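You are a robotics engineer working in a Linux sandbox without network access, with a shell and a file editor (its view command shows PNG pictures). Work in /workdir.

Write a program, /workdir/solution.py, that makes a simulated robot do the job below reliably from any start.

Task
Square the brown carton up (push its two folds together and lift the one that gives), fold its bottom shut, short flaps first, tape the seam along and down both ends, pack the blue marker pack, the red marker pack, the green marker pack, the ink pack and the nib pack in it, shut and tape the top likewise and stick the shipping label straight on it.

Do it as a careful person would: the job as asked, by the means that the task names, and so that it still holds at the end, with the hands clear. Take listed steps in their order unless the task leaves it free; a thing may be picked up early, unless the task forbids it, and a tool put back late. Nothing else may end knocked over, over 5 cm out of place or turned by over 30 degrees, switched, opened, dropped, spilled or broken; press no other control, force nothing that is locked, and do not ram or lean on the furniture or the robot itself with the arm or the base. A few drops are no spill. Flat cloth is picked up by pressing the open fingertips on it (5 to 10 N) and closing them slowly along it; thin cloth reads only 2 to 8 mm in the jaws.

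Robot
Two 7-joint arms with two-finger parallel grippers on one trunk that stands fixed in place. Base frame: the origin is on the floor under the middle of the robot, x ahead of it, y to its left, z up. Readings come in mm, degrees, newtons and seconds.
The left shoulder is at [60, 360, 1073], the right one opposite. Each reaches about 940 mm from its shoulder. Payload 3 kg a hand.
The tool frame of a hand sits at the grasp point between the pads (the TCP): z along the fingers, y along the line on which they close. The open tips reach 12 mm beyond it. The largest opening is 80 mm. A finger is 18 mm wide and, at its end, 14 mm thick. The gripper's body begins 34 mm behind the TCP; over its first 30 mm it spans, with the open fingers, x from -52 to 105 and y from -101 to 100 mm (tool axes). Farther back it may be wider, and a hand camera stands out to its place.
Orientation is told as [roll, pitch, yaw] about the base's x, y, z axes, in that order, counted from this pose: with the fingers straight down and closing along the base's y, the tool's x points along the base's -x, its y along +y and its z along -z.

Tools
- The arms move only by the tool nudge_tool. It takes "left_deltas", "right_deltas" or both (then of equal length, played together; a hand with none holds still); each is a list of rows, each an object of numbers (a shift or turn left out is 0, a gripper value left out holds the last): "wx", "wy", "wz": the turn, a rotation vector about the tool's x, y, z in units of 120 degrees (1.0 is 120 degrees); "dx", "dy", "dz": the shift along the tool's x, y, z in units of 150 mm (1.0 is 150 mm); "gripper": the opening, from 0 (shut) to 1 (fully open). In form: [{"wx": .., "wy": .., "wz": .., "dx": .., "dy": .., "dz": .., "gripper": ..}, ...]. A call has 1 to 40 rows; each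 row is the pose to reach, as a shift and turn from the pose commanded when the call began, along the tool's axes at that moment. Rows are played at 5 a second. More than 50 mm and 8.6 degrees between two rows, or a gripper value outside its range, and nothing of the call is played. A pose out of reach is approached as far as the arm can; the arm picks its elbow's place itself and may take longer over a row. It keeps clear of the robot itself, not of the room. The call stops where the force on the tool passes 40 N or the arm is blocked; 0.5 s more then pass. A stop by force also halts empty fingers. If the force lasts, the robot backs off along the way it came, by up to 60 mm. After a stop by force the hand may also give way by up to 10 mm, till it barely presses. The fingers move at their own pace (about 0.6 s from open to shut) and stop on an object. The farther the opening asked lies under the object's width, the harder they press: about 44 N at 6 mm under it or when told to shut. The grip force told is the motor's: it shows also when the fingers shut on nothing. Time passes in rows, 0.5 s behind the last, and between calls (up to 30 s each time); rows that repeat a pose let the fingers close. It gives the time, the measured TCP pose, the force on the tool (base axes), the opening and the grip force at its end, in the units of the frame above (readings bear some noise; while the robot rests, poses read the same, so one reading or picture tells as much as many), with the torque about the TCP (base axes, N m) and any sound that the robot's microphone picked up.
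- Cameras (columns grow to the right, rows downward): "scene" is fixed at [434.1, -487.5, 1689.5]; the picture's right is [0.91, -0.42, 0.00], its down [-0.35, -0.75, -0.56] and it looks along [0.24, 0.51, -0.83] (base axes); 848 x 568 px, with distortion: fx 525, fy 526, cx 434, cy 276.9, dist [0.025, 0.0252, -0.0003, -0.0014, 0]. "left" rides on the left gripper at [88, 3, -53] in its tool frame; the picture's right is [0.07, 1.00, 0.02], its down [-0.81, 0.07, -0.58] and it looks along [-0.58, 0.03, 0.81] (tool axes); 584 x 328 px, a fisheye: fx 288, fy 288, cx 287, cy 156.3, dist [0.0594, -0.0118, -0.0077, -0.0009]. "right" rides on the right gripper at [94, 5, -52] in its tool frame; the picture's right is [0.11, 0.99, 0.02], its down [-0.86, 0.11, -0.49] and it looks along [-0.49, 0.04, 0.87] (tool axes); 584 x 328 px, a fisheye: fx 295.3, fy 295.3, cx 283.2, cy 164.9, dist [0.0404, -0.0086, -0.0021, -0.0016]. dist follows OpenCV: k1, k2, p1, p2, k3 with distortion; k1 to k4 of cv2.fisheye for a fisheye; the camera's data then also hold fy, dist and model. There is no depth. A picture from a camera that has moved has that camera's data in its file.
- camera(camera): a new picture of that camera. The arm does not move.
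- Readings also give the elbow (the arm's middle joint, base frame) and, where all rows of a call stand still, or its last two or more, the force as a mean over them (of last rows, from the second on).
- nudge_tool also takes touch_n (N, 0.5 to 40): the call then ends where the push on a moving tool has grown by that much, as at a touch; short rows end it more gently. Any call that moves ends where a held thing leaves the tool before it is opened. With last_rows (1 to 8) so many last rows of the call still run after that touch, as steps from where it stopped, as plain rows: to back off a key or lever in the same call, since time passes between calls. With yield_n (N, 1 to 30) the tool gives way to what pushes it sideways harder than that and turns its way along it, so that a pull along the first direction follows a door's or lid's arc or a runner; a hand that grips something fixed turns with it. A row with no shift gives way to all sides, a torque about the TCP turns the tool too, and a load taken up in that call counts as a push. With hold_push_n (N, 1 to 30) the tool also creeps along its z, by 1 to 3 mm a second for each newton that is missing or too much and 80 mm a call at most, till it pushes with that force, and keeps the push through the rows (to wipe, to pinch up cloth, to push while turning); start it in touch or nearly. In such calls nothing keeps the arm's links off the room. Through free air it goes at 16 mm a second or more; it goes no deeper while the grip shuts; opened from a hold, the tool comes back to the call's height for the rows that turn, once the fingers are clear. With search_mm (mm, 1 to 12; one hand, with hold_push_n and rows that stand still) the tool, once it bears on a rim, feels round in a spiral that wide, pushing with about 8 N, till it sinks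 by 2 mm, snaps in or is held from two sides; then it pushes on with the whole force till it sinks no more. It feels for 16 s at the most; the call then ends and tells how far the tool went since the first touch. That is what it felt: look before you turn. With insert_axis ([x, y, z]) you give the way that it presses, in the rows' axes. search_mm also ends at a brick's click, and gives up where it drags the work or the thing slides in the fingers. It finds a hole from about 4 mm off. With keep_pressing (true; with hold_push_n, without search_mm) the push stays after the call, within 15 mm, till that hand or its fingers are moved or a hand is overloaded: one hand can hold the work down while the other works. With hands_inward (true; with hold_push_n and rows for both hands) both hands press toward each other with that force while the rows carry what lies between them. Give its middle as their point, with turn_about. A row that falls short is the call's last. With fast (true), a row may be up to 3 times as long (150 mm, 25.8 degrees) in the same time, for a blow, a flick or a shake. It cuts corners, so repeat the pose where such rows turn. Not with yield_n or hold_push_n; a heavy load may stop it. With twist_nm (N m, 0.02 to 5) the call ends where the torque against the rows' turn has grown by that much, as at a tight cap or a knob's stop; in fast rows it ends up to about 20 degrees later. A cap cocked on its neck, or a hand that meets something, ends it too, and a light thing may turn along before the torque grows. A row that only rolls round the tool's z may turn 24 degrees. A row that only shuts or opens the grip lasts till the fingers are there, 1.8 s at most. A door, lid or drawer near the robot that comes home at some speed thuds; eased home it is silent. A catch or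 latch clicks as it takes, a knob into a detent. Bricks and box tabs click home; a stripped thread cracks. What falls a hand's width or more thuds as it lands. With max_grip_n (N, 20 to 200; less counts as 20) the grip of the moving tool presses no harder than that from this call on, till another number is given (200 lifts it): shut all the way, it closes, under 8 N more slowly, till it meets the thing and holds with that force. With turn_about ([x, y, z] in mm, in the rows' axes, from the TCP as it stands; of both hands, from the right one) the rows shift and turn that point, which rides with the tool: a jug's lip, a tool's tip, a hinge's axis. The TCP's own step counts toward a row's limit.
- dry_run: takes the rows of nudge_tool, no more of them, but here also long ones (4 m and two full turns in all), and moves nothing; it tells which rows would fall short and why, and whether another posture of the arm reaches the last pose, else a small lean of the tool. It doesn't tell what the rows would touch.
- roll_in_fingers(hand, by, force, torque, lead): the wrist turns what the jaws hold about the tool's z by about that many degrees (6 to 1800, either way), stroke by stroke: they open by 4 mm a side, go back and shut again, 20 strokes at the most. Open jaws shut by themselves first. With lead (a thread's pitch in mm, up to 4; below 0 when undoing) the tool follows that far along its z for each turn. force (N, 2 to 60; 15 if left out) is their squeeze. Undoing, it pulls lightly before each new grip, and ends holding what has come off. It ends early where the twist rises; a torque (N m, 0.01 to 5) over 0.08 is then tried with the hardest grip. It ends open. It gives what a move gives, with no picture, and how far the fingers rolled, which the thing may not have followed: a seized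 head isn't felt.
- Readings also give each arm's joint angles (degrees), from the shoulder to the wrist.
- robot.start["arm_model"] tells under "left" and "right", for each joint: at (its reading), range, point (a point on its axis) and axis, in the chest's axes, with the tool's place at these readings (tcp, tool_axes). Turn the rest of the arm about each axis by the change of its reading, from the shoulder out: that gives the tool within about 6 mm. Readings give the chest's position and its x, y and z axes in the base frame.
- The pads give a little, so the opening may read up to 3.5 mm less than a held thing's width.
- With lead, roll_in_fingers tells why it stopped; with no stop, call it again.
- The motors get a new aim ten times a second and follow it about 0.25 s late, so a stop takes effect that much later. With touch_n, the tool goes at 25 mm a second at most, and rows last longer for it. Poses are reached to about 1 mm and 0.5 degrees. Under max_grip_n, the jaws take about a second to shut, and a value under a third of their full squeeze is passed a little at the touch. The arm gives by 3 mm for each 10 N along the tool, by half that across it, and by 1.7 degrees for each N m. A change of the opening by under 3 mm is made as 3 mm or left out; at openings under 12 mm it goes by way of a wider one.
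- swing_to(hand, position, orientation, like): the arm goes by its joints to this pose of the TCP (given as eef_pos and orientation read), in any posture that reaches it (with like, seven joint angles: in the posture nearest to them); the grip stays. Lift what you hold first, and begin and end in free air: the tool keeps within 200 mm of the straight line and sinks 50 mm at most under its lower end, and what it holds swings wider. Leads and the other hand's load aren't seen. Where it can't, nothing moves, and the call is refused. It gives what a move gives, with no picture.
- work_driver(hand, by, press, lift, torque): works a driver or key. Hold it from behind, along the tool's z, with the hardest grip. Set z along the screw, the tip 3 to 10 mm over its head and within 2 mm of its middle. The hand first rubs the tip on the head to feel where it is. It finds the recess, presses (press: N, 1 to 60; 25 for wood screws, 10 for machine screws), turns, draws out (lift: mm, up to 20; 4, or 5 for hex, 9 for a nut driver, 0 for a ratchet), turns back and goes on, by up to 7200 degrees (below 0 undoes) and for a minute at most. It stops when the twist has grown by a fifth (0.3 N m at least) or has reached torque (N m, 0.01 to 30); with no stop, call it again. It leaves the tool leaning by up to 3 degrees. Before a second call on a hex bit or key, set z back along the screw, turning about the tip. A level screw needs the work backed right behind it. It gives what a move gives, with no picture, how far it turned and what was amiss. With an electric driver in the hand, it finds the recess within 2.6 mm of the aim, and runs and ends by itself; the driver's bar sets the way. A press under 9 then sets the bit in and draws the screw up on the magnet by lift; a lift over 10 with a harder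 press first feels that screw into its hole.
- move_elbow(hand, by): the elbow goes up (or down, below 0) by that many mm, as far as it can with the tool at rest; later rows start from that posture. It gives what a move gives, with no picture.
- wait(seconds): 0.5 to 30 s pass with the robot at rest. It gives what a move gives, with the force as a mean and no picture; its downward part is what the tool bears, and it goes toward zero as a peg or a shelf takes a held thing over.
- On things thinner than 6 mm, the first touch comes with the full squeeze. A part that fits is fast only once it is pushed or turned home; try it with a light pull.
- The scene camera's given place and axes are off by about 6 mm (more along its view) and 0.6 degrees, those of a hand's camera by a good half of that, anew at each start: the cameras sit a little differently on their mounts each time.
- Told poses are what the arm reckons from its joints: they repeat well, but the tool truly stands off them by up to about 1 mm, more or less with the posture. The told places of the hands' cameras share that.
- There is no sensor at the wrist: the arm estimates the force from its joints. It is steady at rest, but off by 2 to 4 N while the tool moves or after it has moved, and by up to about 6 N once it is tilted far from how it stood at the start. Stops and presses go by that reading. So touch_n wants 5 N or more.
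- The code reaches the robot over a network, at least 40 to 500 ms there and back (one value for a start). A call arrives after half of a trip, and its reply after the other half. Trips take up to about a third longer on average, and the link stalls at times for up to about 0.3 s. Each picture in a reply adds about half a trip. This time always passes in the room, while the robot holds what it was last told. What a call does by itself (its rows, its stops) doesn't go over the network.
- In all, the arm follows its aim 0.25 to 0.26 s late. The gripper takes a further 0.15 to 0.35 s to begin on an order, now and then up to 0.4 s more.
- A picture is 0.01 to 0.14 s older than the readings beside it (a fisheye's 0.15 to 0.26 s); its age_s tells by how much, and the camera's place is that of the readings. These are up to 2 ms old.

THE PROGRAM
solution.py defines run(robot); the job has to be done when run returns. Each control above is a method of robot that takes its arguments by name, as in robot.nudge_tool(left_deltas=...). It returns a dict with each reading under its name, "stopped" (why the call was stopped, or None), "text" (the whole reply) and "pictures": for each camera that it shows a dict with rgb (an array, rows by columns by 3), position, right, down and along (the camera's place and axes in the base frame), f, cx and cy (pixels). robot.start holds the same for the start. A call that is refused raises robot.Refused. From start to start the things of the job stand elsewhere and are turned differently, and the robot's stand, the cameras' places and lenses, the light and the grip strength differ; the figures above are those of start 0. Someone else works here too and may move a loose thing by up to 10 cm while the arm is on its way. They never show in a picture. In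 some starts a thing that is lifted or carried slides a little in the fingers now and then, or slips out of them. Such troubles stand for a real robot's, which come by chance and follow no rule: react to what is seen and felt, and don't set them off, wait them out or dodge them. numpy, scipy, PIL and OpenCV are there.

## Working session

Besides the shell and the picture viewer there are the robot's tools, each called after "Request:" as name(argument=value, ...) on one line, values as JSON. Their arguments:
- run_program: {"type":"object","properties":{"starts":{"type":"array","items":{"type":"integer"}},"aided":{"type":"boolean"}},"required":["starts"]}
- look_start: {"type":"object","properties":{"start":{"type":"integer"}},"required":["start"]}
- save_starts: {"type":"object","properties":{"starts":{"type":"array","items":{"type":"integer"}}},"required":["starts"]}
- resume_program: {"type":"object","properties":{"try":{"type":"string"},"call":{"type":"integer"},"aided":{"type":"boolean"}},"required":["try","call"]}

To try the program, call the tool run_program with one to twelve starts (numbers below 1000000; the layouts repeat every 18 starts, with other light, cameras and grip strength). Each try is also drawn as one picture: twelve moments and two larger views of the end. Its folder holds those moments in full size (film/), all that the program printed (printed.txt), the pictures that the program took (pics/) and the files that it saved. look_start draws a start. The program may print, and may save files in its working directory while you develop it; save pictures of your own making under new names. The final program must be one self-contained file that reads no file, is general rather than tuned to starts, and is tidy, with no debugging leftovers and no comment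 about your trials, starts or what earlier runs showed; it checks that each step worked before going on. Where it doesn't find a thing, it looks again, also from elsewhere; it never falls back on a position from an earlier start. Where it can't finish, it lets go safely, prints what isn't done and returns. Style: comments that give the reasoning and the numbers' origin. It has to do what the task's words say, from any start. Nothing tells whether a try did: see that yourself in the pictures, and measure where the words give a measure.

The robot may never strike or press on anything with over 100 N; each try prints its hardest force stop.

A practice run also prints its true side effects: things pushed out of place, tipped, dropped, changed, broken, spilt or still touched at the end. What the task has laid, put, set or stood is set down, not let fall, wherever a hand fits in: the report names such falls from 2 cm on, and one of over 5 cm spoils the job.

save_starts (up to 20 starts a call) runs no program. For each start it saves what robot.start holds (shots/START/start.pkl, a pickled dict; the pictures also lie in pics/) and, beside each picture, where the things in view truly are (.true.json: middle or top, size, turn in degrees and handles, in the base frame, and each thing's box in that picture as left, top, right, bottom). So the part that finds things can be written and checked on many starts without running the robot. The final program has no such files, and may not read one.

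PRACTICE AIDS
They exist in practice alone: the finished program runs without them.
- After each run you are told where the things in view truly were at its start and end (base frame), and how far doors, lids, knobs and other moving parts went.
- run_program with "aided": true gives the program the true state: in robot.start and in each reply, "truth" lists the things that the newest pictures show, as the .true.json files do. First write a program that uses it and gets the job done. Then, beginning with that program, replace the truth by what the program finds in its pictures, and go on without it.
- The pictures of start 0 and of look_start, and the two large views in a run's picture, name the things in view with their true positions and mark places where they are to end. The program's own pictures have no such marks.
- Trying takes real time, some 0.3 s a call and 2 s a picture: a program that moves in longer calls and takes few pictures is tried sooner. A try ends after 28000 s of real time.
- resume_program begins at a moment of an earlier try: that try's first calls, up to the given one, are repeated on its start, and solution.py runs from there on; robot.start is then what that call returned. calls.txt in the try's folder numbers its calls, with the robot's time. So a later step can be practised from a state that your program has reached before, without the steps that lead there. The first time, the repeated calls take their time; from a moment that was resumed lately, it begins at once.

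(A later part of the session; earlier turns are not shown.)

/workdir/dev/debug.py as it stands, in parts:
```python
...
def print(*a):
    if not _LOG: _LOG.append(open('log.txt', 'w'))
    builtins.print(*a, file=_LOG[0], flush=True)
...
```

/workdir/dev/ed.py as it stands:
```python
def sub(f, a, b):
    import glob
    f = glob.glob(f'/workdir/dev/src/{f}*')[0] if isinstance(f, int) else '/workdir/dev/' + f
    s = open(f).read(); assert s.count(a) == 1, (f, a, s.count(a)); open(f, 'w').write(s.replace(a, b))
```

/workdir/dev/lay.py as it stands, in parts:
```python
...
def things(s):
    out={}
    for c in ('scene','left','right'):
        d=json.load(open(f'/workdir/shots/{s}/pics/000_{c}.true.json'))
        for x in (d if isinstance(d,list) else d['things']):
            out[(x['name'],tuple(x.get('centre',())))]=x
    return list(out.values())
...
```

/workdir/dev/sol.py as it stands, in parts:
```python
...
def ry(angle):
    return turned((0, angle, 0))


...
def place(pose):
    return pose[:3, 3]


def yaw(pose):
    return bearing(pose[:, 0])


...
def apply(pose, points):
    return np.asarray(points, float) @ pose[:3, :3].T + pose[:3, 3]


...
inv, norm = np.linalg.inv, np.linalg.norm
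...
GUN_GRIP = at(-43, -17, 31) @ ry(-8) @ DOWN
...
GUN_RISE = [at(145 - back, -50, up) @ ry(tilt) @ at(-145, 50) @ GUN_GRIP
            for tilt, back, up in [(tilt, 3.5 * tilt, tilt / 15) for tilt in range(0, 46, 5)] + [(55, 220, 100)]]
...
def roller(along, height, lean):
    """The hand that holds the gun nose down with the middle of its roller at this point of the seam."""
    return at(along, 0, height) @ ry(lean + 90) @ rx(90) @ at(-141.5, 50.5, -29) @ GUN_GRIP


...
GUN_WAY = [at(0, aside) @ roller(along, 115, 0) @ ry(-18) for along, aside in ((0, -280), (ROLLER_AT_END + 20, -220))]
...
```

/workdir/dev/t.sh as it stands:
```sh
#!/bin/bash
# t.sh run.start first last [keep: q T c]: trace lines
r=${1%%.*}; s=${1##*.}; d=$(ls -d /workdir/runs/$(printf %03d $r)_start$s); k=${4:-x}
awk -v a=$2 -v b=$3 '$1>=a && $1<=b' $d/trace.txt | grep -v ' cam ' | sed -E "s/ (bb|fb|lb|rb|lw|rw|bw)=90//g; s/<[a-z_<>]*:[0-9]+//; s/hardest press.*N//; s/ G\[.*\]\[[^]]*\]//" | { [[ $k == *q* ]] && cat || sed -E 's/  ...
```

```bash
cd /workdir/dev && python3 - <<'E'
from ed import sub
sub(40, "roller(along, 115, 0) @ ry(-18)", "roller(along, 115, 0) @ ry(18)")
E
cat build.py; cat debug.py; cat f.sh; cat plan.py
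```

```text
#!/usr/bin/env python3
"""build.py final | build.py [last=N] [from=RUN:STEP] [x=extra.py]"""
import sys, glob, pickle, base64, py_compile
o = dict(a.split('=') for a in sys.argv[1:] if '=' in a)
src = ''.join(open(f).read() for f in sorted(glob.glob('/workdir/dev/src/*.py')))
open('/workdir/dev/sol.py', 'w').write(src)
if 'final' not in sys.argv:
    res = None
    if 'from' in o:
        r, i = o['from'].split(':'); r, _, sn = r.partition('.'); d = glob.glob(f'/workdir/runs/{int(r):03d}_start{sn or chr(42)}')[0]
        n, st = pickle.load(open(f'{d}/state{i}.pkl', 'rb'))
        if 'model' not in st['arms']:
            import numpy as np
            s0 = pickle.load(open('/workdir/shots/6/start.pkl', 'rb')); st['arms']['model'] = s0['arm_model']; st['arms']['first'] = {}
            for h in ('left', 'right'):
                T = np.diag([-1., 1, -1, 1]); T[:3, 3] = s0[h + '_eef_pos']; st['arms']['first'][h] = T
        res = (n, int(o.get('as', i)), base64.b64encode(pickle.dumps(st)).decode())
        print('resume', d.split('/')[-1], 'call', n)
    src += open('/workdir/dev/debug.py').read() + f"\nRESUME = {res!r}\nLAST = {o.get('last', 99)}\nSTOP = {o.get('stop', 0)}\n"
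    if 'x' in o: src += open('/workdir/dev/' + o['x']).read()
open('/workdir/solution.py', 'w').write(src)
py_compile.compile('/workdir/solution.py', doraise=True)


# ======================= DEV HARNESS (not in the final program) =======================
import builtins, pickle, base64, sys, time, traceback
np.set_printoptions(precision=1, suppress=True, linewidth=200)
_LOG = []
def print(*a):
    if not _LOG: _LOG.append(open('log.txt', 'w'))
    builtins.print(*a, file=_LOG[0], flush=True)
def _I(a): return str([int(round(float(v))) for v in a]).replace(' ', '')
def _F(a): return str([round(float(v), 1) for v in a]).replace(' ', '')
class Spy:
    def __init__(s, robot, n):
        s.r, s.n, s.start, s.Refused, s.truth, s.fresh = robot, n, robot.start, robot.Refused, {}, []
        s.trace = open('trace.txt', 'w'); s.shots = open('shots.pkl', 'wb'); s.job = None; s.step = s.heard = ''
        s.note(robot.start)
    def note(s, rep):
        tr = rep.get('truth')
        if tr:
            if isinstance(tr, dict): tr = tr.get('things', tr)
            if isinstance(tr, dict): tr = [x for v in tr.values() for x in (v['things'] if isinstance(v, dict) else v)]
            s.fresh = tr
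            for x in tr: s.truth[x['name']] = x
    def carton(s):
        T = {x['name']: x for x in s.fresh}; o = ''
        c = T.get('brown carton')
        if c: o += f" c={_I(c['centre'])},{c['yaw']:.0f},{c['tilt']}"
        for n, x in sorted(T.items()):
            if 'now' in x and abs(x['now']) > 1.5 and not ('back wall' in n and 'brown carton left wall' in T):
                o += ' ' + ''.join(w[0] for w in n.split()[2:4]) + f"={x['now']:.0f}"
        return o
    def packs(s):
        o = ''; c = [x for x in s.fresh if x['name'] == 'brown carton inside']
        B = s.job.box
        for x in s.fresh:
            if x['name'].endswith(' pack'):
                p = apply(inv(B), x['centre'])
                if abs(p[0]) < 120 and abs(p[1]) < 90: o += f" {x['name'][0]}{_I(np.r_[p, wrap(x['yaw'] - yaw(B), 180), x.get('tilt', 0), x['foot_top_z'][1] - s.job.table])}"
        return o
    def label(s):
        return ''.join(f" lab{_I(np.r_[apply(inv(s.job.box), x['centre']), wrap(x['yaw'] + 90 - yaw(s.job.box), 180), x.get('tilt', 0), np.array(x['foot_top_z']) - s.job.table])}" for x in s.fresh if x['name'] == 'shipping label')
    def __getattr__(s, name):
        def call(**kw):
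            f = sys._getframe(1); where = []
            while f:
                if isinstance(f.f_locals.get('self'), Job): where.append(f'{f.f_code.co_name}:{f.f_lineno}')
                f = f.f_back
            s.n += 1
            try: rep = getattr(s.r, name)(**kw); s.note(rep)
            except s.Refused as e:
                print('  REFUSED', s.n, name, where[:3], str(e)[:60]); s.n -= 1; raise
            line = f"{s.n} {'<'.join(where[:2])}"
            if name == 'camera':
                p = dict(rep['pictures'][kw['camera']]); p['png'] = cv2.imencode('.png', p.pop('rgb'))[1]
                pickle.dump(dict(n=s.n, step=s.step, where=where, hand=kw['camera'], pic=p, truth=s.fresh, gap=s.job.arms.gap(kw['camera']) if kw['camera'] in SIDE else 0), s.shots); s.shots.flush()
                line += ' cam ' + kw['camera']
            elif name == 'dry_run':
                line += ' dry ' + rep['text'][:200].replace('\n', '|')
            else:
                for h in SIDE:
                    F = rep[h + '_wrist_force']
                    if h + '_deltas' in kw:
                        d = kw[h + '_deltas'][-1]
                        aim = apply(s.job.arms.aim[h], np.array([d['dx'], d['dy'], d['dz']]) * 150)
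                        line += f" {h[0].upper()}{_I(aim - (0, 0, getattr(s.job, 'table', 0)))} e{_F(rep[h + '_eef_pos'] - aim)} F{_I(F)} g{rep[h + '_finger_gap']:.1f} T{_F(rep[h + '_torque'])} q{_I(rep[h + '_joint angles'])}"
                    elif name == 'swing_to' and kw['hand'] == h:
                        line += f" {h[0].upper()}{_I(np.array(kw['position']) - (0, 0, s.job.table))} swing e{_F(np.array(rep[h + '_eef_pos']) - kw['position'])} F{_I(F)} t{rep['t'] - s.job.arms.reply['t']:.1f} q{_I(rep[h + '_joint angles'])}"
                        if abs(np.array(rep[h + '_joint angles']) - kw['like']).max() > 40: print('  unlike', s.n, where[1], _I(rep[h + '_joint angles']), _I(kw['like']))
                    elif norm(F) > 7: line += f" {h[0]}F{_I(F)}"
                line += s.carton() if 'tap' not in s.step else s.carton()[:22]
                g = [x for x in s.fresh if x['name'] == 'red tape gun']
                if g and 18 < rep['right_finger_gap'] < 32 and 'tap' in s.step:
                    ro, pi, he = rep['right_orientation']; G = inv(at(*rep['right_eef_pos']) @ rz(he) @ ry(pi) @ rx(ro) @ DOWN @ inv(GUN_GRIP))
                    line += ' G' + _I(apply(G, g[0]['centre']) - (0, 0, 29)) + _I(apply(G, g[0]['handles'][0]) - (-94, -17, 29))
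                if 'packing' in s.step: line += s.packs()
                if 'label' in s.step: line += s.label()
                s.heard += ''.join(w[0] for l in rep['text'].split('\n') if l.startswith('heard') for w in l.split()[1:]) + ('|' if 'heard' in rep['text'] else '')
                extra = [l for l in rep['text'].split('\n') if not l.startswith(('left_', 'right_', 'chest', 't:', 'left joints allow', 'right joints allow', 'hardest press', 'stops so far'))]
                odd = [l for l in extra if not l.startswith('heard')]
                if odd: print('  NOTE', s.n, where[:2], odd[0][:150])
                if extra or rep['stopped']: line += f" !! {rep['stopped'] or ''} " + '|'.join(extra)[:260]
            builtins.print(line, file=s.trace, flush=True)
            return rep
        return call
def run(robot):
    global SPY
    n, first, state = RESUME if RESUME else (0, 0, None)
    SPY = Spy(robot, n)
    if state:
        job = Job.__new__(Job); d = pickle.loads(base64.b64decode(state))
        job.longs = job.shorts = (0, 0); job.__dict__.update(d['job']); job.arms = Arms.__new__(Arms); job.eyes = Eyes.__new__(Eyes)
        job.arms.__dict__.update(d['arms'], robot=SPY); job.eyes.__dict__.update(d['eyes'], robot=SPY, arms=job.arms)
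    else:
        job = Job(SPY)
    SPY.job = job; t0 = time.time()
    strip = lambda o: {k: v for k, v in o.__dict__.items() if k not in ('robot', 'arms', 'eyes', 'steps')}
    def save(i):
        a = strip(job.arms); a['reply'] = {k: v for k, v in a['reply'].items() if k not in ('pictures', 'truth')}
        pickle.dump((SPY.n, dict(job=strip(job), arms=a, eyes=strip(job.eyes))), open(f'state{i}.pkl', 'wb'))
    job.gun_home = (job.gun_home or [None])[0] if isinstance(job.gun_home, list) else job.gun_home; job.__dict__.setdefault('gun_slip', 0.0); job.arms.__dict__.setdefault('heard', [])
    def wrap_step(i, name, step):
        tries = []
        def go():
            if not tries: save(i)
            tries.append(1); SPY.step = name; print('==', i, name, f'call={SPY.n} t={job.arms.reply["t"]:.0f} real={time.time() - t0:.0f}' + SPY.carton())
            try: step()
            except (Setback, SPY.Refused) as e:
                print('SETBACK', i, SPY.n, str(e)[:200])
                if STOP: raise SystemError
                raise
            finally:
                if SPY.heard: print('  heard', SPY.heard); SPY.heard = ''
            save(i + 1)
        return name, go
    todo = [wrap_step(i, *x) for i, x in enumerate(job.steps())][first:LAST]
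    job.steps = lambda: todo
    try:
        job.work()
        print(f'== end call={SPY.n} t={job.arms.reply["t"]:.0f} real={time.time() - t0:.0f}' + SPY.label() + SPY.carton())
        if 'extra' in globals(): extra(job)
    except Exception as e:
        print('FAILED', SPY.n, repr(e), '' if isinstance(e, (Setback, SystemError)) else traceback.format_exc()[-900:])
_fit = fit
def fit(*a):
    global MATCH
    r = _fit(*a); MATCH = round(float(r[1]), 2); return r
_locate = Job.locate
def _truth_pose(name, near):
    key = {'flat carton': 'brown carton', 'tape gun': 'red tape gun', 'label': 'shipping label'}.get(name, name)
    if 'marker' in name: c = [x for x in SPY.fresh if x['name'] == 'marker pack']
    else: c = [SPY.truth[key]] if key in SPY.truth else []
    if not c: return None
    x = min(c, key=lambda x: norm(np.array(x['centre']) - place(near)))
    T = at(*x['centre'][:2], x['foot_top_z'][0]) @ rz(x['yaw'] + (90 if name in ('flat carton', 'label') else 0))
    return T @ at(0, -75) if name == 'flat carton' else T
def _loc(self, views, name, *a, **k):
    P = _locate(self, views, name, *a, **k); T = _truth_pose(name, P)
    print(f'  {name}:', _I(np.r_[place(P)[:2], yaw(P)]), f'm{MATCH}', sys._getframe(1).f_code.co_name, '' if T is None else 'err ' + _F(np.r_[place(P) - place(T), wrap(yaw(P) - yaw(T), 180)]))
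    return P
Job.locate = _loc

def _truth_box(job):
    T = {x['name']: x for x in SPY.fresh}; c = T.get('brown carton')
    if not c: return ''
    e = -apply(inv(job.box), c['centre']); e[1] -= np.sign(e[1]) * HALF_W; e[2] += job.hinge - 52
    return 'err ' + _F(np.r_[e, wrap(yaw(job.box) - c['yaw'], 180)])
_find = Job.find_box
def _fb(self, *a, **k):
    old = self.box; r = _find(self, *a, **k)
    print('  box:', _I(np.r_[place(self.box)[:2], yaw(self.box)]), 'moved', _I(np.r_[place(inv(old) @ self.box)[:2], yaw(inv(old) @ self.box)]), _I(self.longs), f'm{MATCH}', _truth_box(self), SPY.carton().split(' ', 2)[-1].replace('=90', ''), SPY.packs())
    return r
Job.find_box = _fb
#!/bin/bash
# f.sh [run] [pattern]: failures of a multi-start run
r=${1:-$(ls /workdir/runs | sort -V | tail -1 | cut -d_ -f1)}
for d in /workdir/runs/${r}_*; do n=${d##*start}; echo "### $n (L$((n%18))) $(grep '^==' $d/log.txt | tail -1 | cut -c1-62)"; grep -E "FAILED|SETBACK|NOTE|not done|${2:-zzz}" $d/log.txt | grep -vE "hardest press|stops so far" | sed -E 's/; the commanded pose is now the measured one//; s/, approached as far as the arm can//; s/^(not done: [^,]*),.*/\1/' | head -${N:-7} | cut -c1-${W:-170}
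done; true
"""mock run of dev/sol.py on true layouts: least spare reach / clearance per step"""
import sys, pickle, json, numpy as np, cv2
import sol as S
from sol import *
from lay import things
def layout(n):
    T = things(n); st = pickle.load(open(f'/workdir/shots/{n}/start.pkl', 'rb')); z = min(x['foot_top_z'][0] for x in T if 'foot_top_z' in x)
    p = st['pictures']['scene']; v = View.__new__(View); v.rgb = p['rgb'].astype(np.float32); v.pose = camera_pose(p); v.clear = np.ones(v.rgb.shape[:2], np.float32)
    def px(P):
        q = apply(inv(v.pose), P); r = q[..., :2] / q[..., 2:]; r2 = (r ** 2).sum(-1, keepdims=True)
        return r * (1 + p['dist'][0] * r2 + p['dist'][1] * r2 ** 2) * p['f'] + (p['cx'], p['cy'])
    v.pixels = px; v.balance(z); W = {}
    for x in T:
        if 'yaw' not in x or 'centre' not in x: continue
        P = at(*x['centre'][:2], z) @ rz(x['yaw']); nm = x['name']
        if nm == 'marker pack': nm = ['red', 'green', 'blue'][v.sample(v.rgb, apply(P, sheet(range(-50, 50, 5), range(-15, 15, 3), 20))).mean((0, 1)).argmax()] + ' marker pack'
        if nm in PACKS: W[nm] = P
        if nm == 'brown carton': W['flat carton'] = P @ rz(90) @ at(0, -75)
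        if nm == 'red tape gun': W['tape gun'] = P
        if nm == 'shipping label': W['label'] = P @ rz(90) @ at(z=75)
    return st, z, W, NE([v], z)
NE = near_edge
def stack():
    f = sys._getframe(1); o = []
    while f:
        if isinstance(f.f_locals.get('self'), Job): o.append(f)
        f = f.f_back
    return o
class R:
    class Refused(Exception): pass
    def __init__(s, st): s.start = st; s.r = dict(st); s.r['text'] = 'heard: rip, snap'; s.r['stopped'] = None; s.p = {h: at(*st[h + '_eef_pos']) @ DOWN for h in SIDE}; s.low = {}; s.near = {}
    def put(s, h, P):
        s.p[h] = P; s.r[h + '_eef_pos'] = list(place(P)); s.r[h + '_orientation'] = list(Rotation.from_matrix((P @ DOWN)[:3, :3]).as_euler('xyz', degrees=True))
    def check(s, h, P, gap):
        fs = stack(); names = [f.f_code.co_name for f in fs]; job = fs[0].f_locals['self']; key = h[0] + ':' + f'{names[0]}{fs[0].f_lineno}' + ('<' + names[1] if names[0] in ('travel', 'roll', 'let_go', 'pinch') else '')
        s.low[key] = min(s.low.get(key, 999), spare_reach(h, P))
        but = ['tape gun'] * any('gun' in n or n == 'tape' for n in names) + [f.f_locals['name'] for f in fs if 'name' in f.f_locals] + ['label'] * ('take_label' in names)
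        if job.where: s.near[key] = min(s.near.get(key, 999), clearance(hand_points(P, gap), job.obstacles(*but)))
    def nudge_tool(s, **k):
        fs = stack(); names = [f.f_code.co_name for f in fs]; w = next((f.f_locals['self'].size(f.f_locals['name'])[1] for f in fs if f.f_code.co_name == 'pick'), 0)
        for h in SIDE:
            if h + '_deltas' in k:
                for d in k[h + '_deltas']:
                    if 'gripper' in d:
                        held = w or (3.2 if 'pinch' in names else 22 if 'grip_gun' in names else 0)
                        s.r[h + '_finger_gap'] = max(80 * d['gripper'], held); s.r[h + '_grip_force'] = 40 * (d['gripper'] == 0)
                    P = s.p[h] @ at(d['dx'] * 150, d['dy'] * 150, d['dz'] * 150) @ turned([d[c] * 120 for c in ('wx', 'wy', 'wz')]); s.check(h, P, s.r[h + '_finger_gap'])
                s.put(h, P)
        return dict(s.r)
    def swing_to(s, hand, position, orientation, like):
        P = at(*position); P[:3, :3] = Rotation.from_euler('xyz', orientation, degrees=True).as_matrix(); s.put(hand, P @ DOWN); s.r[hand + '_joint angles'] = like; return dict(s.r)
    def camera(s, camera): return dict(s.r)
S.fit = lambda v, c, shape, g, sp: (np.r_[0, 0, SC] if sp[-1] == 0.04 else g, 0.9)
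S.mount_errors = lambda *a: {h: at() for h in SIDE}; S.near_edge = lambda *a: E; S.bare_places = lambda *a: 0; S.showing = lambda *a: -1
S.Eyes.shoot = lambda s, h, t: type('V', (), dict(hand=h, pose=at()))
def locate(job, views, n, around=None):
    if sys._getframe(1).f_code.co_name == 'pack': return job.box
    return job.where.get(n, job.box if n == 'flat carton' and job.box is not None else W[n])
S.Job.locate = locate; S.Arms.press = lambda s, h, d, k, m: s.move({h: at(z=-10 * (m == 25)) @ s.aim[h]}); S.Job.meet_end = lambda s, e, h, l: (s.roll((e * 131, h, l)), e * 115)[1]
_sp = Job.shift_pack; S.Job.shift_pack = lambda s, n, k: (SH.append(n[0]), _sp(s, n, k))
S.Arms.lag = lambda s, h: np.array([0, 5., 0])
for n in map(int, sys.argv[1:]):
    st, z, W, E = layout(n); SC = max(x['size'][0] for x in things(n) if x['name'] == 'marker pack') / 150; SH = []
    r = R(st); j = Job(r); j.table = z
    try: j.work()
    except KeyError as e: print(n, 'missing', e); continue
    print(n, f'edge {place(E)[0]:.0f},{yaw(E):.0f} box {place(j.box)[:2].round()} shifts {"".join(SH)}  REACH', {k: round(v) for k, v in r.low.items() if v < 12}, 'NEAR', {k: round(v) for k, v in r.near.items() if v < 5}, flush=True)
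```

```bash
cd /workdir/dev && python3 build.py from=84.135:6 last=7 && python3 smoke.py && (python3 plan.py 3 9 | grep -E "edge|Error" & python3 plan.py 10 13 | grep -E "edge|Error"; wait); python3 - <<'E'
from sol import *
np.set_printoptions(precision=0,suppress=True)
for p in GUN_WAY:
    print(place(p), p[:3,2]*100, apply(p@inv(GUN_GRIP),(141.5,-50.5,29)))
print(place(GUN_RISE[-1]), GUN_RISE[-1][:3,2]*100)
E
```

```text
resume 084_start135 call 134
== end call=219 t=0 real=3
10 edge 565,-3 box [660. -50.] shifts   REACH {} NEAR {'l:square_up962': -1, 'l:back_off768': 2, 'l:let_go805<back_off': 2, 'l:let_go806<back_off': -11}
13 edge 539,1 box [640.  30.] shifts   REACH {} NEAR {'l:back_off768': -7, 'l:let_go806<back_off': -5}
3 edge 565,3 box [670.  10.] shifts   REACH {} NEAR {'l:square_up962': -1, 'l:let_go806<back_off': -2}
9 edge 587,-6 box [690. -30.] shifts   REACH {'r:stand1014': 7, 'r:stand1016': 10} NEAR {'l:square_up962': 1, 'l:let_go806<back_off': -3}
[  33. -282.  300.] [-0. 98. 17.] [   0. -223.  125.]
[ 179. -222.  300.] [-0. 98. 17.] [ 146. -163.  125.]
[-157.  -17.  272.] [-73.   0. -68.]
```

```bash
cd /workdir/dev && python3 - <<'E'
from ed import sub
sub(40, "roller(along, 115, 0) @ ry(18)", "roller(along, 115, 0) @ ry(-18)")
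E
sed -i 's/S.Arms.lag = lambda s, h: np.array(\[0, 5., 0\])/S.Arms.lag = lambda s, h: np.array([0, 0, 5.])/' plan.py
python3 build.py from=84.135:6 last=7 && python3 smoke.py && (python3 plan.py 3 9 8 | grep -E "edge|Error" & python3 plan.py 10 13 14| grep -E "edge|Error"; wait)
```

```text
resume 084_start135 call 134
== end call=219 t=0 real=3
3 edge 565,3 box [690.  60.] shifts i  REACH {} NEAR {'l:square_up962': -1}
9 edge 587,-6 box [700. -40.] shifts in  REACH {'r:stand1014': 7, 'r:stand1016': 10, 'l:pick1399': 10, 'l:pick1400': 10, 'l:pick1402': 12} NEAR {'l:square_up962': 1}
8 edge 535,6 box [680.  60.] shifts in  REACH {'l:pick1399': 10, 'l:pick1400': 10, 'l:pick1402': 12} NEAR {'l:pick1399': 4}
10 edge 565,-3 box [700.  20.] shifts gin  REACH {'l:pick1399': 11, 'l:pick1400': 11} NEAR {'l:square_up962': -1}
13 edge 539,1 box [680.  40.] shifts bni  REACH {'l:pick1399': 10, 'l:pick1400': 10} NEAR {'l:pick1399': 4, 'r:right_gun1187': 4, 'r:let_go805<right_gun': 4, 'r:let_go806<right_gun': 0}
14 edge 446,9 box [650. -30.] shifts in  REACH {} NEAR {}
```

```bash
cd /workdir/dev && python3 - <<'E'
from lay import things
for n in range(18):
    T=things(n); g=[x for x in T if x['name']=='red tape gun'][0]; l=[x for x in T if x['name']=='shipping label'][0]
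    o=[(x['name'][:12],[round(v) for v in x['centre'][:2]]) for x in T if 'centre' in x and not any(k in x['name'] for k in ('carton','pack','gun','label'))]
    print(n,[round(v) for v in g['centre'][:2]],round(g['yaw']),'label',[round(v) for v in l['centre'][:2]],round(l['yaw']+90),o[:2])
E
```

```text
Traceback (most recent call last):
  File "<stdin>", line 3, in <module>
IndexError: list index out of range
```

```bash
cd /workdir/dev && python3 - <<'E'
from lay import things
import glob
print(sorted(int(p.split('/')[-1]) for p in glob.glob('/workdir/shots/*')))
for n in range(18):
    T=things(n); f=lambda nm,k=0:[([round(v) for v in x['centre'][:2]],round(x['yaw']+k)) for x in T if x['name']==nm]
    print(n,f('red tape gun'),'label',f('shipping label',90))
E
grep -h "tape gun:.*survey\|tape gun:.*dictcomp" /workdir/runs/07[6-9]_*/log.txt /workdir/runs/08*/log.txt | head -30
```

```text
[0, 1, 2, 3, 4, 5, 6, 7, 8, 9, 10, 11, 12, 13, 14, 15, 16, 17, 20, 22, 24, 28, 31, 38, 40, 42, 49, 58, 67, 85]
0 [] label [([788, -369], -24)]
1 [([746, -336], 27)] label [([806, -481], 1)]
2 [] label [([828, -337], 3)]
3 [([787, -216], 36)] label [([790, -374], 13)]
4 [([710, -317], 1)] label [([764, -461], -5)]
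5 [] label [([695, -436], 25)]
6 [] label [([869, -442], 5)]
7 [] label [([726, -420], -29)]
8 [([772, -168], 19)] label [([859, -283], 6)]
9 [([739, -280], 22)] label [([777, -445], -13)]
10 [([782, -206], 2)] label [([754, -399], 29)]
11 [([719, -207], 5)] label [([829, -339], 4)]
12 [([711, -194], 6)] label [([772, -358], -23)]
13 [([732, -240], 41)] label [([762, -413], -3)]
14 [([715, -269], 10)] label [([789, -407], -1)]
15 [([667, -356], 0)] label [([733, -499], -7)]
16 [([702, -265], 3)] label [([793, -410], -2)]
17 [([668, -348], 6)] label [([732, -498], -7)]
  tape gun: [732,-241,41] m0.91 survey err [-0.0,-0.5,0.1,-0.2]
  tape gun: [665,-356,-1] m0.95 survey err [-2.1,-0.2,1.9,-0.6]
  tape gun: [785,-217,36] m0.93 survey err [-1.5,-1.1,1.9,-0.1]
  tape gun: [731,-207,-11] m0.94 survey err [-1.6,0.4,2.0,0.0]
  tape gun: [744,-336,27] m0.93 survey err [-2.0,-0.0,1.3,-0.3]
  tape gun: [787,-217,36] m0.9 survey err [-0.3,-1.2,1.0,-0.1]
  tape gun: [747,-257,-29] m0.95 survey err [-0.6,0.4,0.6,-0.4]
  tape gun: [773,-242,-26] m0.93 survey err [-0.7,-0.8,0.9,-0.3]
  tape gun: [731,-240,41] m0.92 survey err [-1.0,-0.0,1.4,-0.1]
  tape gun: [708,-316,1] m0.91 survey err [-1.9,0.9,1.4,0.3]
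  tape gun: [739,-281,22] m0.94 survey err [-0.4,-0.6,-0.3,-0.1]
  tape gun: [716,-208,5] m0.92 survey err [-2.6,-0.9,0.0,0.1]
  tape gun: [711,-194,6] m0.94 survey err [-0.3,-1.4,1.5,0.1]
  tape gun: [701,-266,4] m0.95 survey err [-1.1,0.5,0.7,0.8]
  tape gun: [667,-348,6] m0.95 survey err [-0.9,0.2,2.3,-0.0]
```

```bash
cd /workdir/dev && python3 - <<'E'
from ed import sub
sub(50, "if gun[2, 2] > 0 and abs(yaw(gun)) < 45:", "if self.gun_home is None or gun[2, 2] > 0 and abs(yaw(gun)) < 65:")
E
python3 build.py from=84.135:6 last=7
cat >> plan.py <<'E'
E
sed -i "s/^S.Arms.lag = /_sg = Job.slide_gun; S.Job.slide_gun = lambda s, g: (SH.append(f' G{place(g - s.where[\"tape gun\"])[:2].round()}{yaw(g):.0f} '), _sg(s, g))\nS.Arms.lag = /" plan.py
(python3 plan.py 3 9 8 11 12 4| grep -E "edge|Error" | cut -c1-110 & python3 plan.py 10 13 14 15 16 17| grep -E "edge|Error" | cut -c1-110; wait); grep -h "slide_gun" /workdir/runs/0[78]*/trace.txt | wc -l; grep -l "slide_gun" /workdir/runs/0[78]*/trace.txt
```

```text
resume 084_start135 call 134
3 edge 565,3 box [690.  60.] shifts  G[-40.  45.]26 i G[ 40. -45.]36   REACH {} NEAR {'l:square_up962': -1}
9 edge 587,-6 box [700. -40.] shifts  G[-20.  15.]12 in G[ 20. -15.]22   REACH {'r:stand1014': 7, 'r:stand1016
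8 edge 535,6 box [680.  60.] shifts in  REACH {'l:pick1399': 10, 'l:pick1400': 10, 'l:pick1402': 12} NEAR {'l:
11 edge 513,5 box [670.  20.] shifts   REACH {} NEAR {'l:square_up962': -3}
12 edge 513,1 box [670.  30.] shifts n  REACH {} NEAR {}
4 edge 491,-4 box [650. -70.] shifts in  REACH {} NEAR {'l:square_up962': 0, 'l:pick1399': 4}
10 edge 565,-3 box [700.  20.] shifts  G[0. 0.]-8 gin G[0. 0.]2   REACH {'l:pick1399': 11, 'l:pick1400': 11} N
13 edge 539,1 box [680.  40.] shifts  G[ 0. 30.]51 bni G[  0. -30.]41   REACH {'l:pick1399': 10, 'l:pick1400':
14 edge 446,9 box [650. -30.] shifts in  REACH {} NEAR {}
15 edge 475,0 box [640. -90.] shifts in  REACH {} NEAR {'l:pick1399': 4}
16 edge 533,-1 box [680. -30.] shifts in  REACH {} NEAR {'l:square_up962': 5}
17 edge 517,-7 box [650. -90.] shifts in  REACH {} NEAR {'l:square_up962': -3}
48
/workdir/runs/075_start103/trace.txt
/workdir/runs/075_start93/trace.txt
/workdir/runs/077_start103/trace.txt
/workdir/runs/077_start93/trace.txt
/workdir/runs/079_start109/trace.txt
/workdir/runs/079_start111/trace.txt
/workdir/runs/079_start121/trace.txt
/workdir/runs/084_start135/trace.txt
```

Request:
resume_program(try="084_start135", call=134, aided=true)

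```text
start 135: the program ran to its end; ended at 447 s after 100 calls; force stops 0; side effects: none; picture: runs/089_start135/film.png
truly, at the start (base frame, mm): brown carton middle [740.0, 90.0, 752.0], turned -98.0 degrees; marker pack middle [784.0, 337.0, 761.0], turned 95.0 degrees; brown carton inside top [696.0, 96.0, 828.0], turned -98.0 degrees; marker pack middle [607.0, 333.0, 761.0], turned 88.0 degrees; marker pack middle [702.0, 336.0, 761.0], turned -83.0 degrees; ink pack middle [881.0, 258.0, 770.0], turned -89.0 degrees; nib pack middle [921.0, 356.0, 770.0], turned -112.0 degrees; shipping label middle [777.0, -445.0, 825.0], turned -103.0 degrees; brown carton right bottom flap middle [631.0, -82.0, 754.0], turned to -0.0 degrees (shut 90.0, open 0.0); brown carton back bottom flap middle [632.0, -46.0, 761.0], turned to 0.0 degrees (shut 90.0, open 0.0); brown carton back wall middle [720.0, -58.0, 761.0], turned to 178.0 degrees (shut 90.0, open 0.0); red tape gun middle [739.0, -280.0, 779.0], turned 22.0 degrees; brown carton left bottom flap middle [660.0, 136.0, 758.0], turned to 0.0 degrees (shut 90.0, open 0.0); brown carton front bottom flap middle [652.0, 102.0, 752.0], turned to 0.0 degrees (shut 90.0, open 0.0); brown carton back top flap middle [808.0, -70.0, 761.0], turned to 0.0 degrees (shut 90.0, open 0.0); brown carton left wall middle [745.0, 125.0, 758.0], turned to 2.0 degrees (shut 90.0, open 0.0)
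truly, at the end (base frame, mm): brown carton middle [659.0, -90.0, 876.0], turned -15.0 degrees; marker pack middle [784.0, 337.0, 761.0], turned 95.0 degrees; brown carton inside top [680.0, -16.0, 921.0], turned -15.0 degrees; marker pack middle [607.0, 333.0, 761.0], turned 88.0 degrees; marker pack middle [702.0, 336.0, 761.0], turned -83.0 degrees; ink pack middle [881.0, 258.0, 770.0], turned -89.0 degrees; nib pack middle [921.0, 356.0, 770.0], turned -112.0 degrees; shipping label middle [777.0, -445.0, 825.0], turned -103.0 degrees; brown carton left bottom flap middle [609.0, 3.0, 923.0], turned to 89.7 degrees (shut 90.0, open 0.0); brown carton left wall middle [572.0, 14.0, 876.0], turned to 89.9 degrees (shut 90.0, open 0.0); brown carton back bottom flap middle [690.0, 21.0, 927.0], turned to 90.0 degrees (shut 90.0, open 0.0); brown carton front bottom flap middle [670.0, -53.0, 927.0], turned to 90.0 degrees (shut 90.0, open 0.0); brown carton right bottom flap middle [751.0, -36.0, 923.0], turned to 89.7 degrees (shut 90.0, open 0.0); brown carton back wall middle [700.0, 58.0, 876.0], turned to 90.1 degrees (shut 90.0, open 0.0); brown carton right wall middle [788.0, -46.0, 876.0], turned to 89.9 degrees (shut 90.0, open 0.0); brown carton left top flap middle [572.0, 14.0, 792.0], turned to 0.0 degrees (shut 90.0, open 0.0)
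truly, parts that move: brown carton right bottom flap turns from 90 (shut) to 0 (open) degrees: -0 at the start, -0 to 109.2 on the way, 89.7 at the end; brown carton back bottom flap turns from 90 (shut) to 0 (open) degrees: 0 at the start, -2.3 to 90.1 on the way, 90 at the end; brown carton back wall turns from 90 (shut) to 0 (open) degrees: 178 at the start, 45 to 178 on the way, 90.1 at the end; brown carton left bottom flap turns from 90 (shut) to 0 (open) degrees: 0 at the start, 0 to 107.5 on the way, 89.7 at the end; brown carton front bottom flap turns from 90 (shut) to 0 (open) degrees: 0 at the start, -1.2 to 90 on the way, 90 at the end; brown carton back top flap turns from 90 (shut) to 0 (open) degrees: 0 at the start, 0 to 1.9 on the way, 1.7 at the end; brown carton left wall turns from 90 (shut) to 0 (open) degrees: 2 at the start, 2 to 135 on the way, 89.9 at the end; brown carton left top flap turns from 90 (shut) to 0 (open) degrees: 0 at the start, 0 to 0 on the way, 0 at the end
```

```bash
cd /workdir/dev && cat ../runs/089_start135/log.txt | cut -c1-170; ./t.sh 89.135 160 200 | cut -c1-150
```

```text
== 6 taping the bottom call=134 t=260 real=0 c=[659,-91,876],-15,90 bb=33 fb=41 lb=87 lw=89 rb=86
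  box: [681,-18,-16] moved [0,2,-1] [42,34] m0.93 err [1.5,-0.5,-0.2,-0.6] bb=33 fb=41 lb=87 lw=89 rb=86 
  tape gun: [738,-281,22] m0.94 find_gun err [-0.5,-1.0,0.8,-0.3]
  tape gun: [719,-251,21] m0.94 find_gun err [-0.4,-0.9,0.8,0.3]
  box: [681,-17,-15] moved [0,0,0] [88,93] m0.93 err [1.9,-1.3,-0.2,-0.1] bb fb lb lw rb 
  heard r|r|r|r|rrrr|rrrrrrr|r|r|r|s|
== end call=234 t=447 real=202 lab[205,-388,74,2,0,73,75] c=[659,-90,876],-15,90 bb=90 fb=90 lb=90 lw=90 rb=90 rw=90
160 travel:789 R[681,-319,324] swing e[0.3,0.0,-0.3] F[-1,-1,-1] t2.3
161 travel:793 R[681,-319,308] e[0.0,-0.1,0.2] F[-1,-2,0] g79.9
163 travel:783 R[681,-319,324] e[0.3,0.0,-0.5] F[-1,-1,-1] g79.9
164 travel:789 R[604,-293,324] swing e[0.1,0.3,-0.1] F[1,0,0] t2.3
165 travel:793 R[604,-293,308] e[0.1,0.2,0.3] F[0,-2,0] g79.9
167 travel:783 R[604,-293,324] e[0.1,0.2,-0.2] F[-1,0,-1] g79.9
168 travel:789 R[685,-282,324] swing e[0.1,-0.0,0.2] F[-2,-1,0] t1.3
169 travel:793 R[685,-282,81] e[0.5,-0.1,0.6] F[-1,-1,1] g55.8
170 grip_gun:1130 R[685,-282,31] e[0.0,0.1,-0.5] F[0,-1,-1] g55.8
171 grip_gun:1131 R[685,-282,31] e[-0.1,-0.1,0.3] F[-2,-1,0] g22.1
172 take_gun:1206 R[578,-324,272] e[0.4,-0.1,0.6] F[0,0,-4] g22.1
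173 carry_gun:1211 R[794,-280,300] e[0.1,-0.5,0.1] F[-2,0,-4] g22.1
174 roll:1215 R[849,-67,314] e[0.3,0.0,0.5] F[-1,0,-4] g22.1
175 travel:789 L[605,8,326] swing e[0.3,-0.2,0.0] F[-1,4,1] t2.5
176 travel:793 L[605,8,272] e[0.5,0.2,-0.0] F[-2,1,3] g79.9
177 tape:1241 L[605,8,239] e[0.5,-0.2,0.7] F[-1,1,3] g79.9
178 tape:1242 L[604,4,190] e[0.2,-1.4,5.8] F[-1,2,12] g28.7
179 roll:1215 lF[1,2,11] R[814,-57,324] e[-0.4,-0.4,0.2] F[-2,1,-5] g22.1
180 roll:1215 lF[0,3,11] R[801,-53,324] e[1.3,-0.9,0.8] F[0,0,-5] g22.1
181 roll:1215 lF[-1,3,10] R[801,-53,324] e[1.3,-0.7,0.9] F[1,0,-5] g22.1!!  heard: rip
182 roll:1215 lF[-1,2,10] R[801,-53,342] e[1.2,-0.9,0.2] F[2,1,-5] g22.1
183 roll:1215 lF[-1,3,10] R[801,-53,342] e[1.3,-1.0,0.3] F[2,0,-4] g22.4!!  heard: rip
184 roll:1215 lF[-1,3,10] R[801,-53,359] e[1.5,-1.3,0.5] F[1,0,-5] g22.4!!  heard: rip
185 roll:1215 lF[1,2,9] R[809,-55,389] e[-0.6,-0.2,0.4] F[-2,2,-4] g22.1
186 tape:1248 lF[1,2,9] R[809,-55,386] e[-0.3,0.1,-0.0] F[-3,0,-4] g22.1
187 tape:1248 lF[1,2,9] R[809,-55,382] e[-0.5,0.2,-0.1] F[-1,0,-5] g22.1
188 tape:1248 lF[1,2,9] R[809,-55,378] e[-0.5,0.2,0.3] F[-3,1,-3] g22.1
189 tape:1248 lF[1,1,7] R[809,-55,375] e[-0.3,-0.1,2.1] F[-3,0,3] g22.1!!  heard: rip
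190 tape:1248 lF[1,1,7] R[809,-55,373] e[-0.4,-0.2,3.7] F[-2,0,5] g22.1
191 roll:1215 lF[1,1,7] R[716,-29,376] e[0.2,-0.1,3.8] F[-1,0,5] g22.1!!  heard: rip, rip, rip, rip
192 tape:1251 L[701,276,291] e[-0.4,0.1,0.1] F[-2,1,1] g0.0
193 roll:1215 R[567,12,376] e[0.7,0.1,3.4] F[-1,0,6] g22.1!!  heard: rip, rip, rip, rip, rip, rip, rip
194 roll:1215 R[567,12,376] e[0.8,0.1,3.4] F[-1,0,5] g22.1
195 roll:1215 R[438,48,333] e[0.3,0.1,0.3] F[-2,1,-4] g22.1
196 tape:1255 L[713,23,196] e[0.2,-0.5,-0.0] F[0,1,2] g0.0
197 tape:1256 L[713,23,188] e[0.2,-0.3,5.5] F[-3,0,12] g0.0
198 tape:1256 L[713,23,185] e[0.2,-0.2,7.6] F[-3,-1,15] g0.0
199 roll:1215 lF[-3,-1,15] R[438,48,317] e[-0.1,-0.2,0.1] F[-2,1,-4] g22.1
200 roll:1215 lF[-2,-1,14] R[448,45,317] e[-0.5,0.4,0.1] F[-6,3,-4] g22.4
```

```bash
cd /workdir/dev && python3 build.py && python3 smoke.py
```

```text
SETBACK 4 104 the hand did not get on both short flaps
  heard rs|rs|rs|rs|rs|rs|rs|rs|rs|rs|rs|rs|rs|rs|rs|
folding the long bottom flaps: the hand did not get on both short flaps
== 4 folding the long bottom flaps call=115 t=0 real=4
  box: [660,10,-90] moved [0,0,0] [0,0] m0   
SETBACK 4 131 the hand did not get on both short flaps
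  heard rs|rs|rs|rs|rs|rs|rs|rs|rs|rs|rs|rs|rs|rs|rs|rs|rs|rs|rs|rs|rs|rs|rs|rs|rs|
folding the long bottom flaps: the hand did not get on both short flaps
== 4 folding the long bottom flaps call=142 t=0 real=4
  box: [660,10,-90] moved [0,0,0] [0,0] m0   
SETBACK 4 158 the hand did not get on both short flaps
  heard rs|rs|rs|rs|rs|rs|rs|rs|rs|rs|rs|rs|rs|rs|rs|rs|rs|rs|rs|rs|rs|rs|rs|rs|rs|
folding the long bottom flaps: the hand did not get on both short flaps
== 4 folding the long bottom flaps call=169 t=0 real=4
  box: [660,10,-90] moved [0,0,0] [0,0] m0   
SETBACK 4 185 the hand did not get on both short flaps
  heard rs|rs|rs|rs|rs|rs|rs|rs|rs|rs|rs|rs|rs|rs|rs|rs|rs|rs|rs|rs|rs|rs|rs|rs|rs|
folding the long bottom flaps: the hand did not get on both short flaps
== 4 folding the long bottom flaps call=196 t=0 real=4
  box: [660,10,-90] moved [0,0,0] [0,0] m0   
SETBACK 4 212 the hand did not get on both short flaps
  heard rs|rs|rs|rs|rs|rs|rs|rs|rs|rs|rs|rs|rs|rs|rs|rs|rs|rs|rs|rs|rs|rs|rs|rs|rs|
folding the long bottom flaps: the hand did not get on both short flaps
not done: folding the long bottom flaps, turning the bottom seam to the robot, taping the bottom, tipping the carton, standing the carton on its bottom, folding the long top flaps out, packing the blu
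== end call=223 t=0 real=5
```

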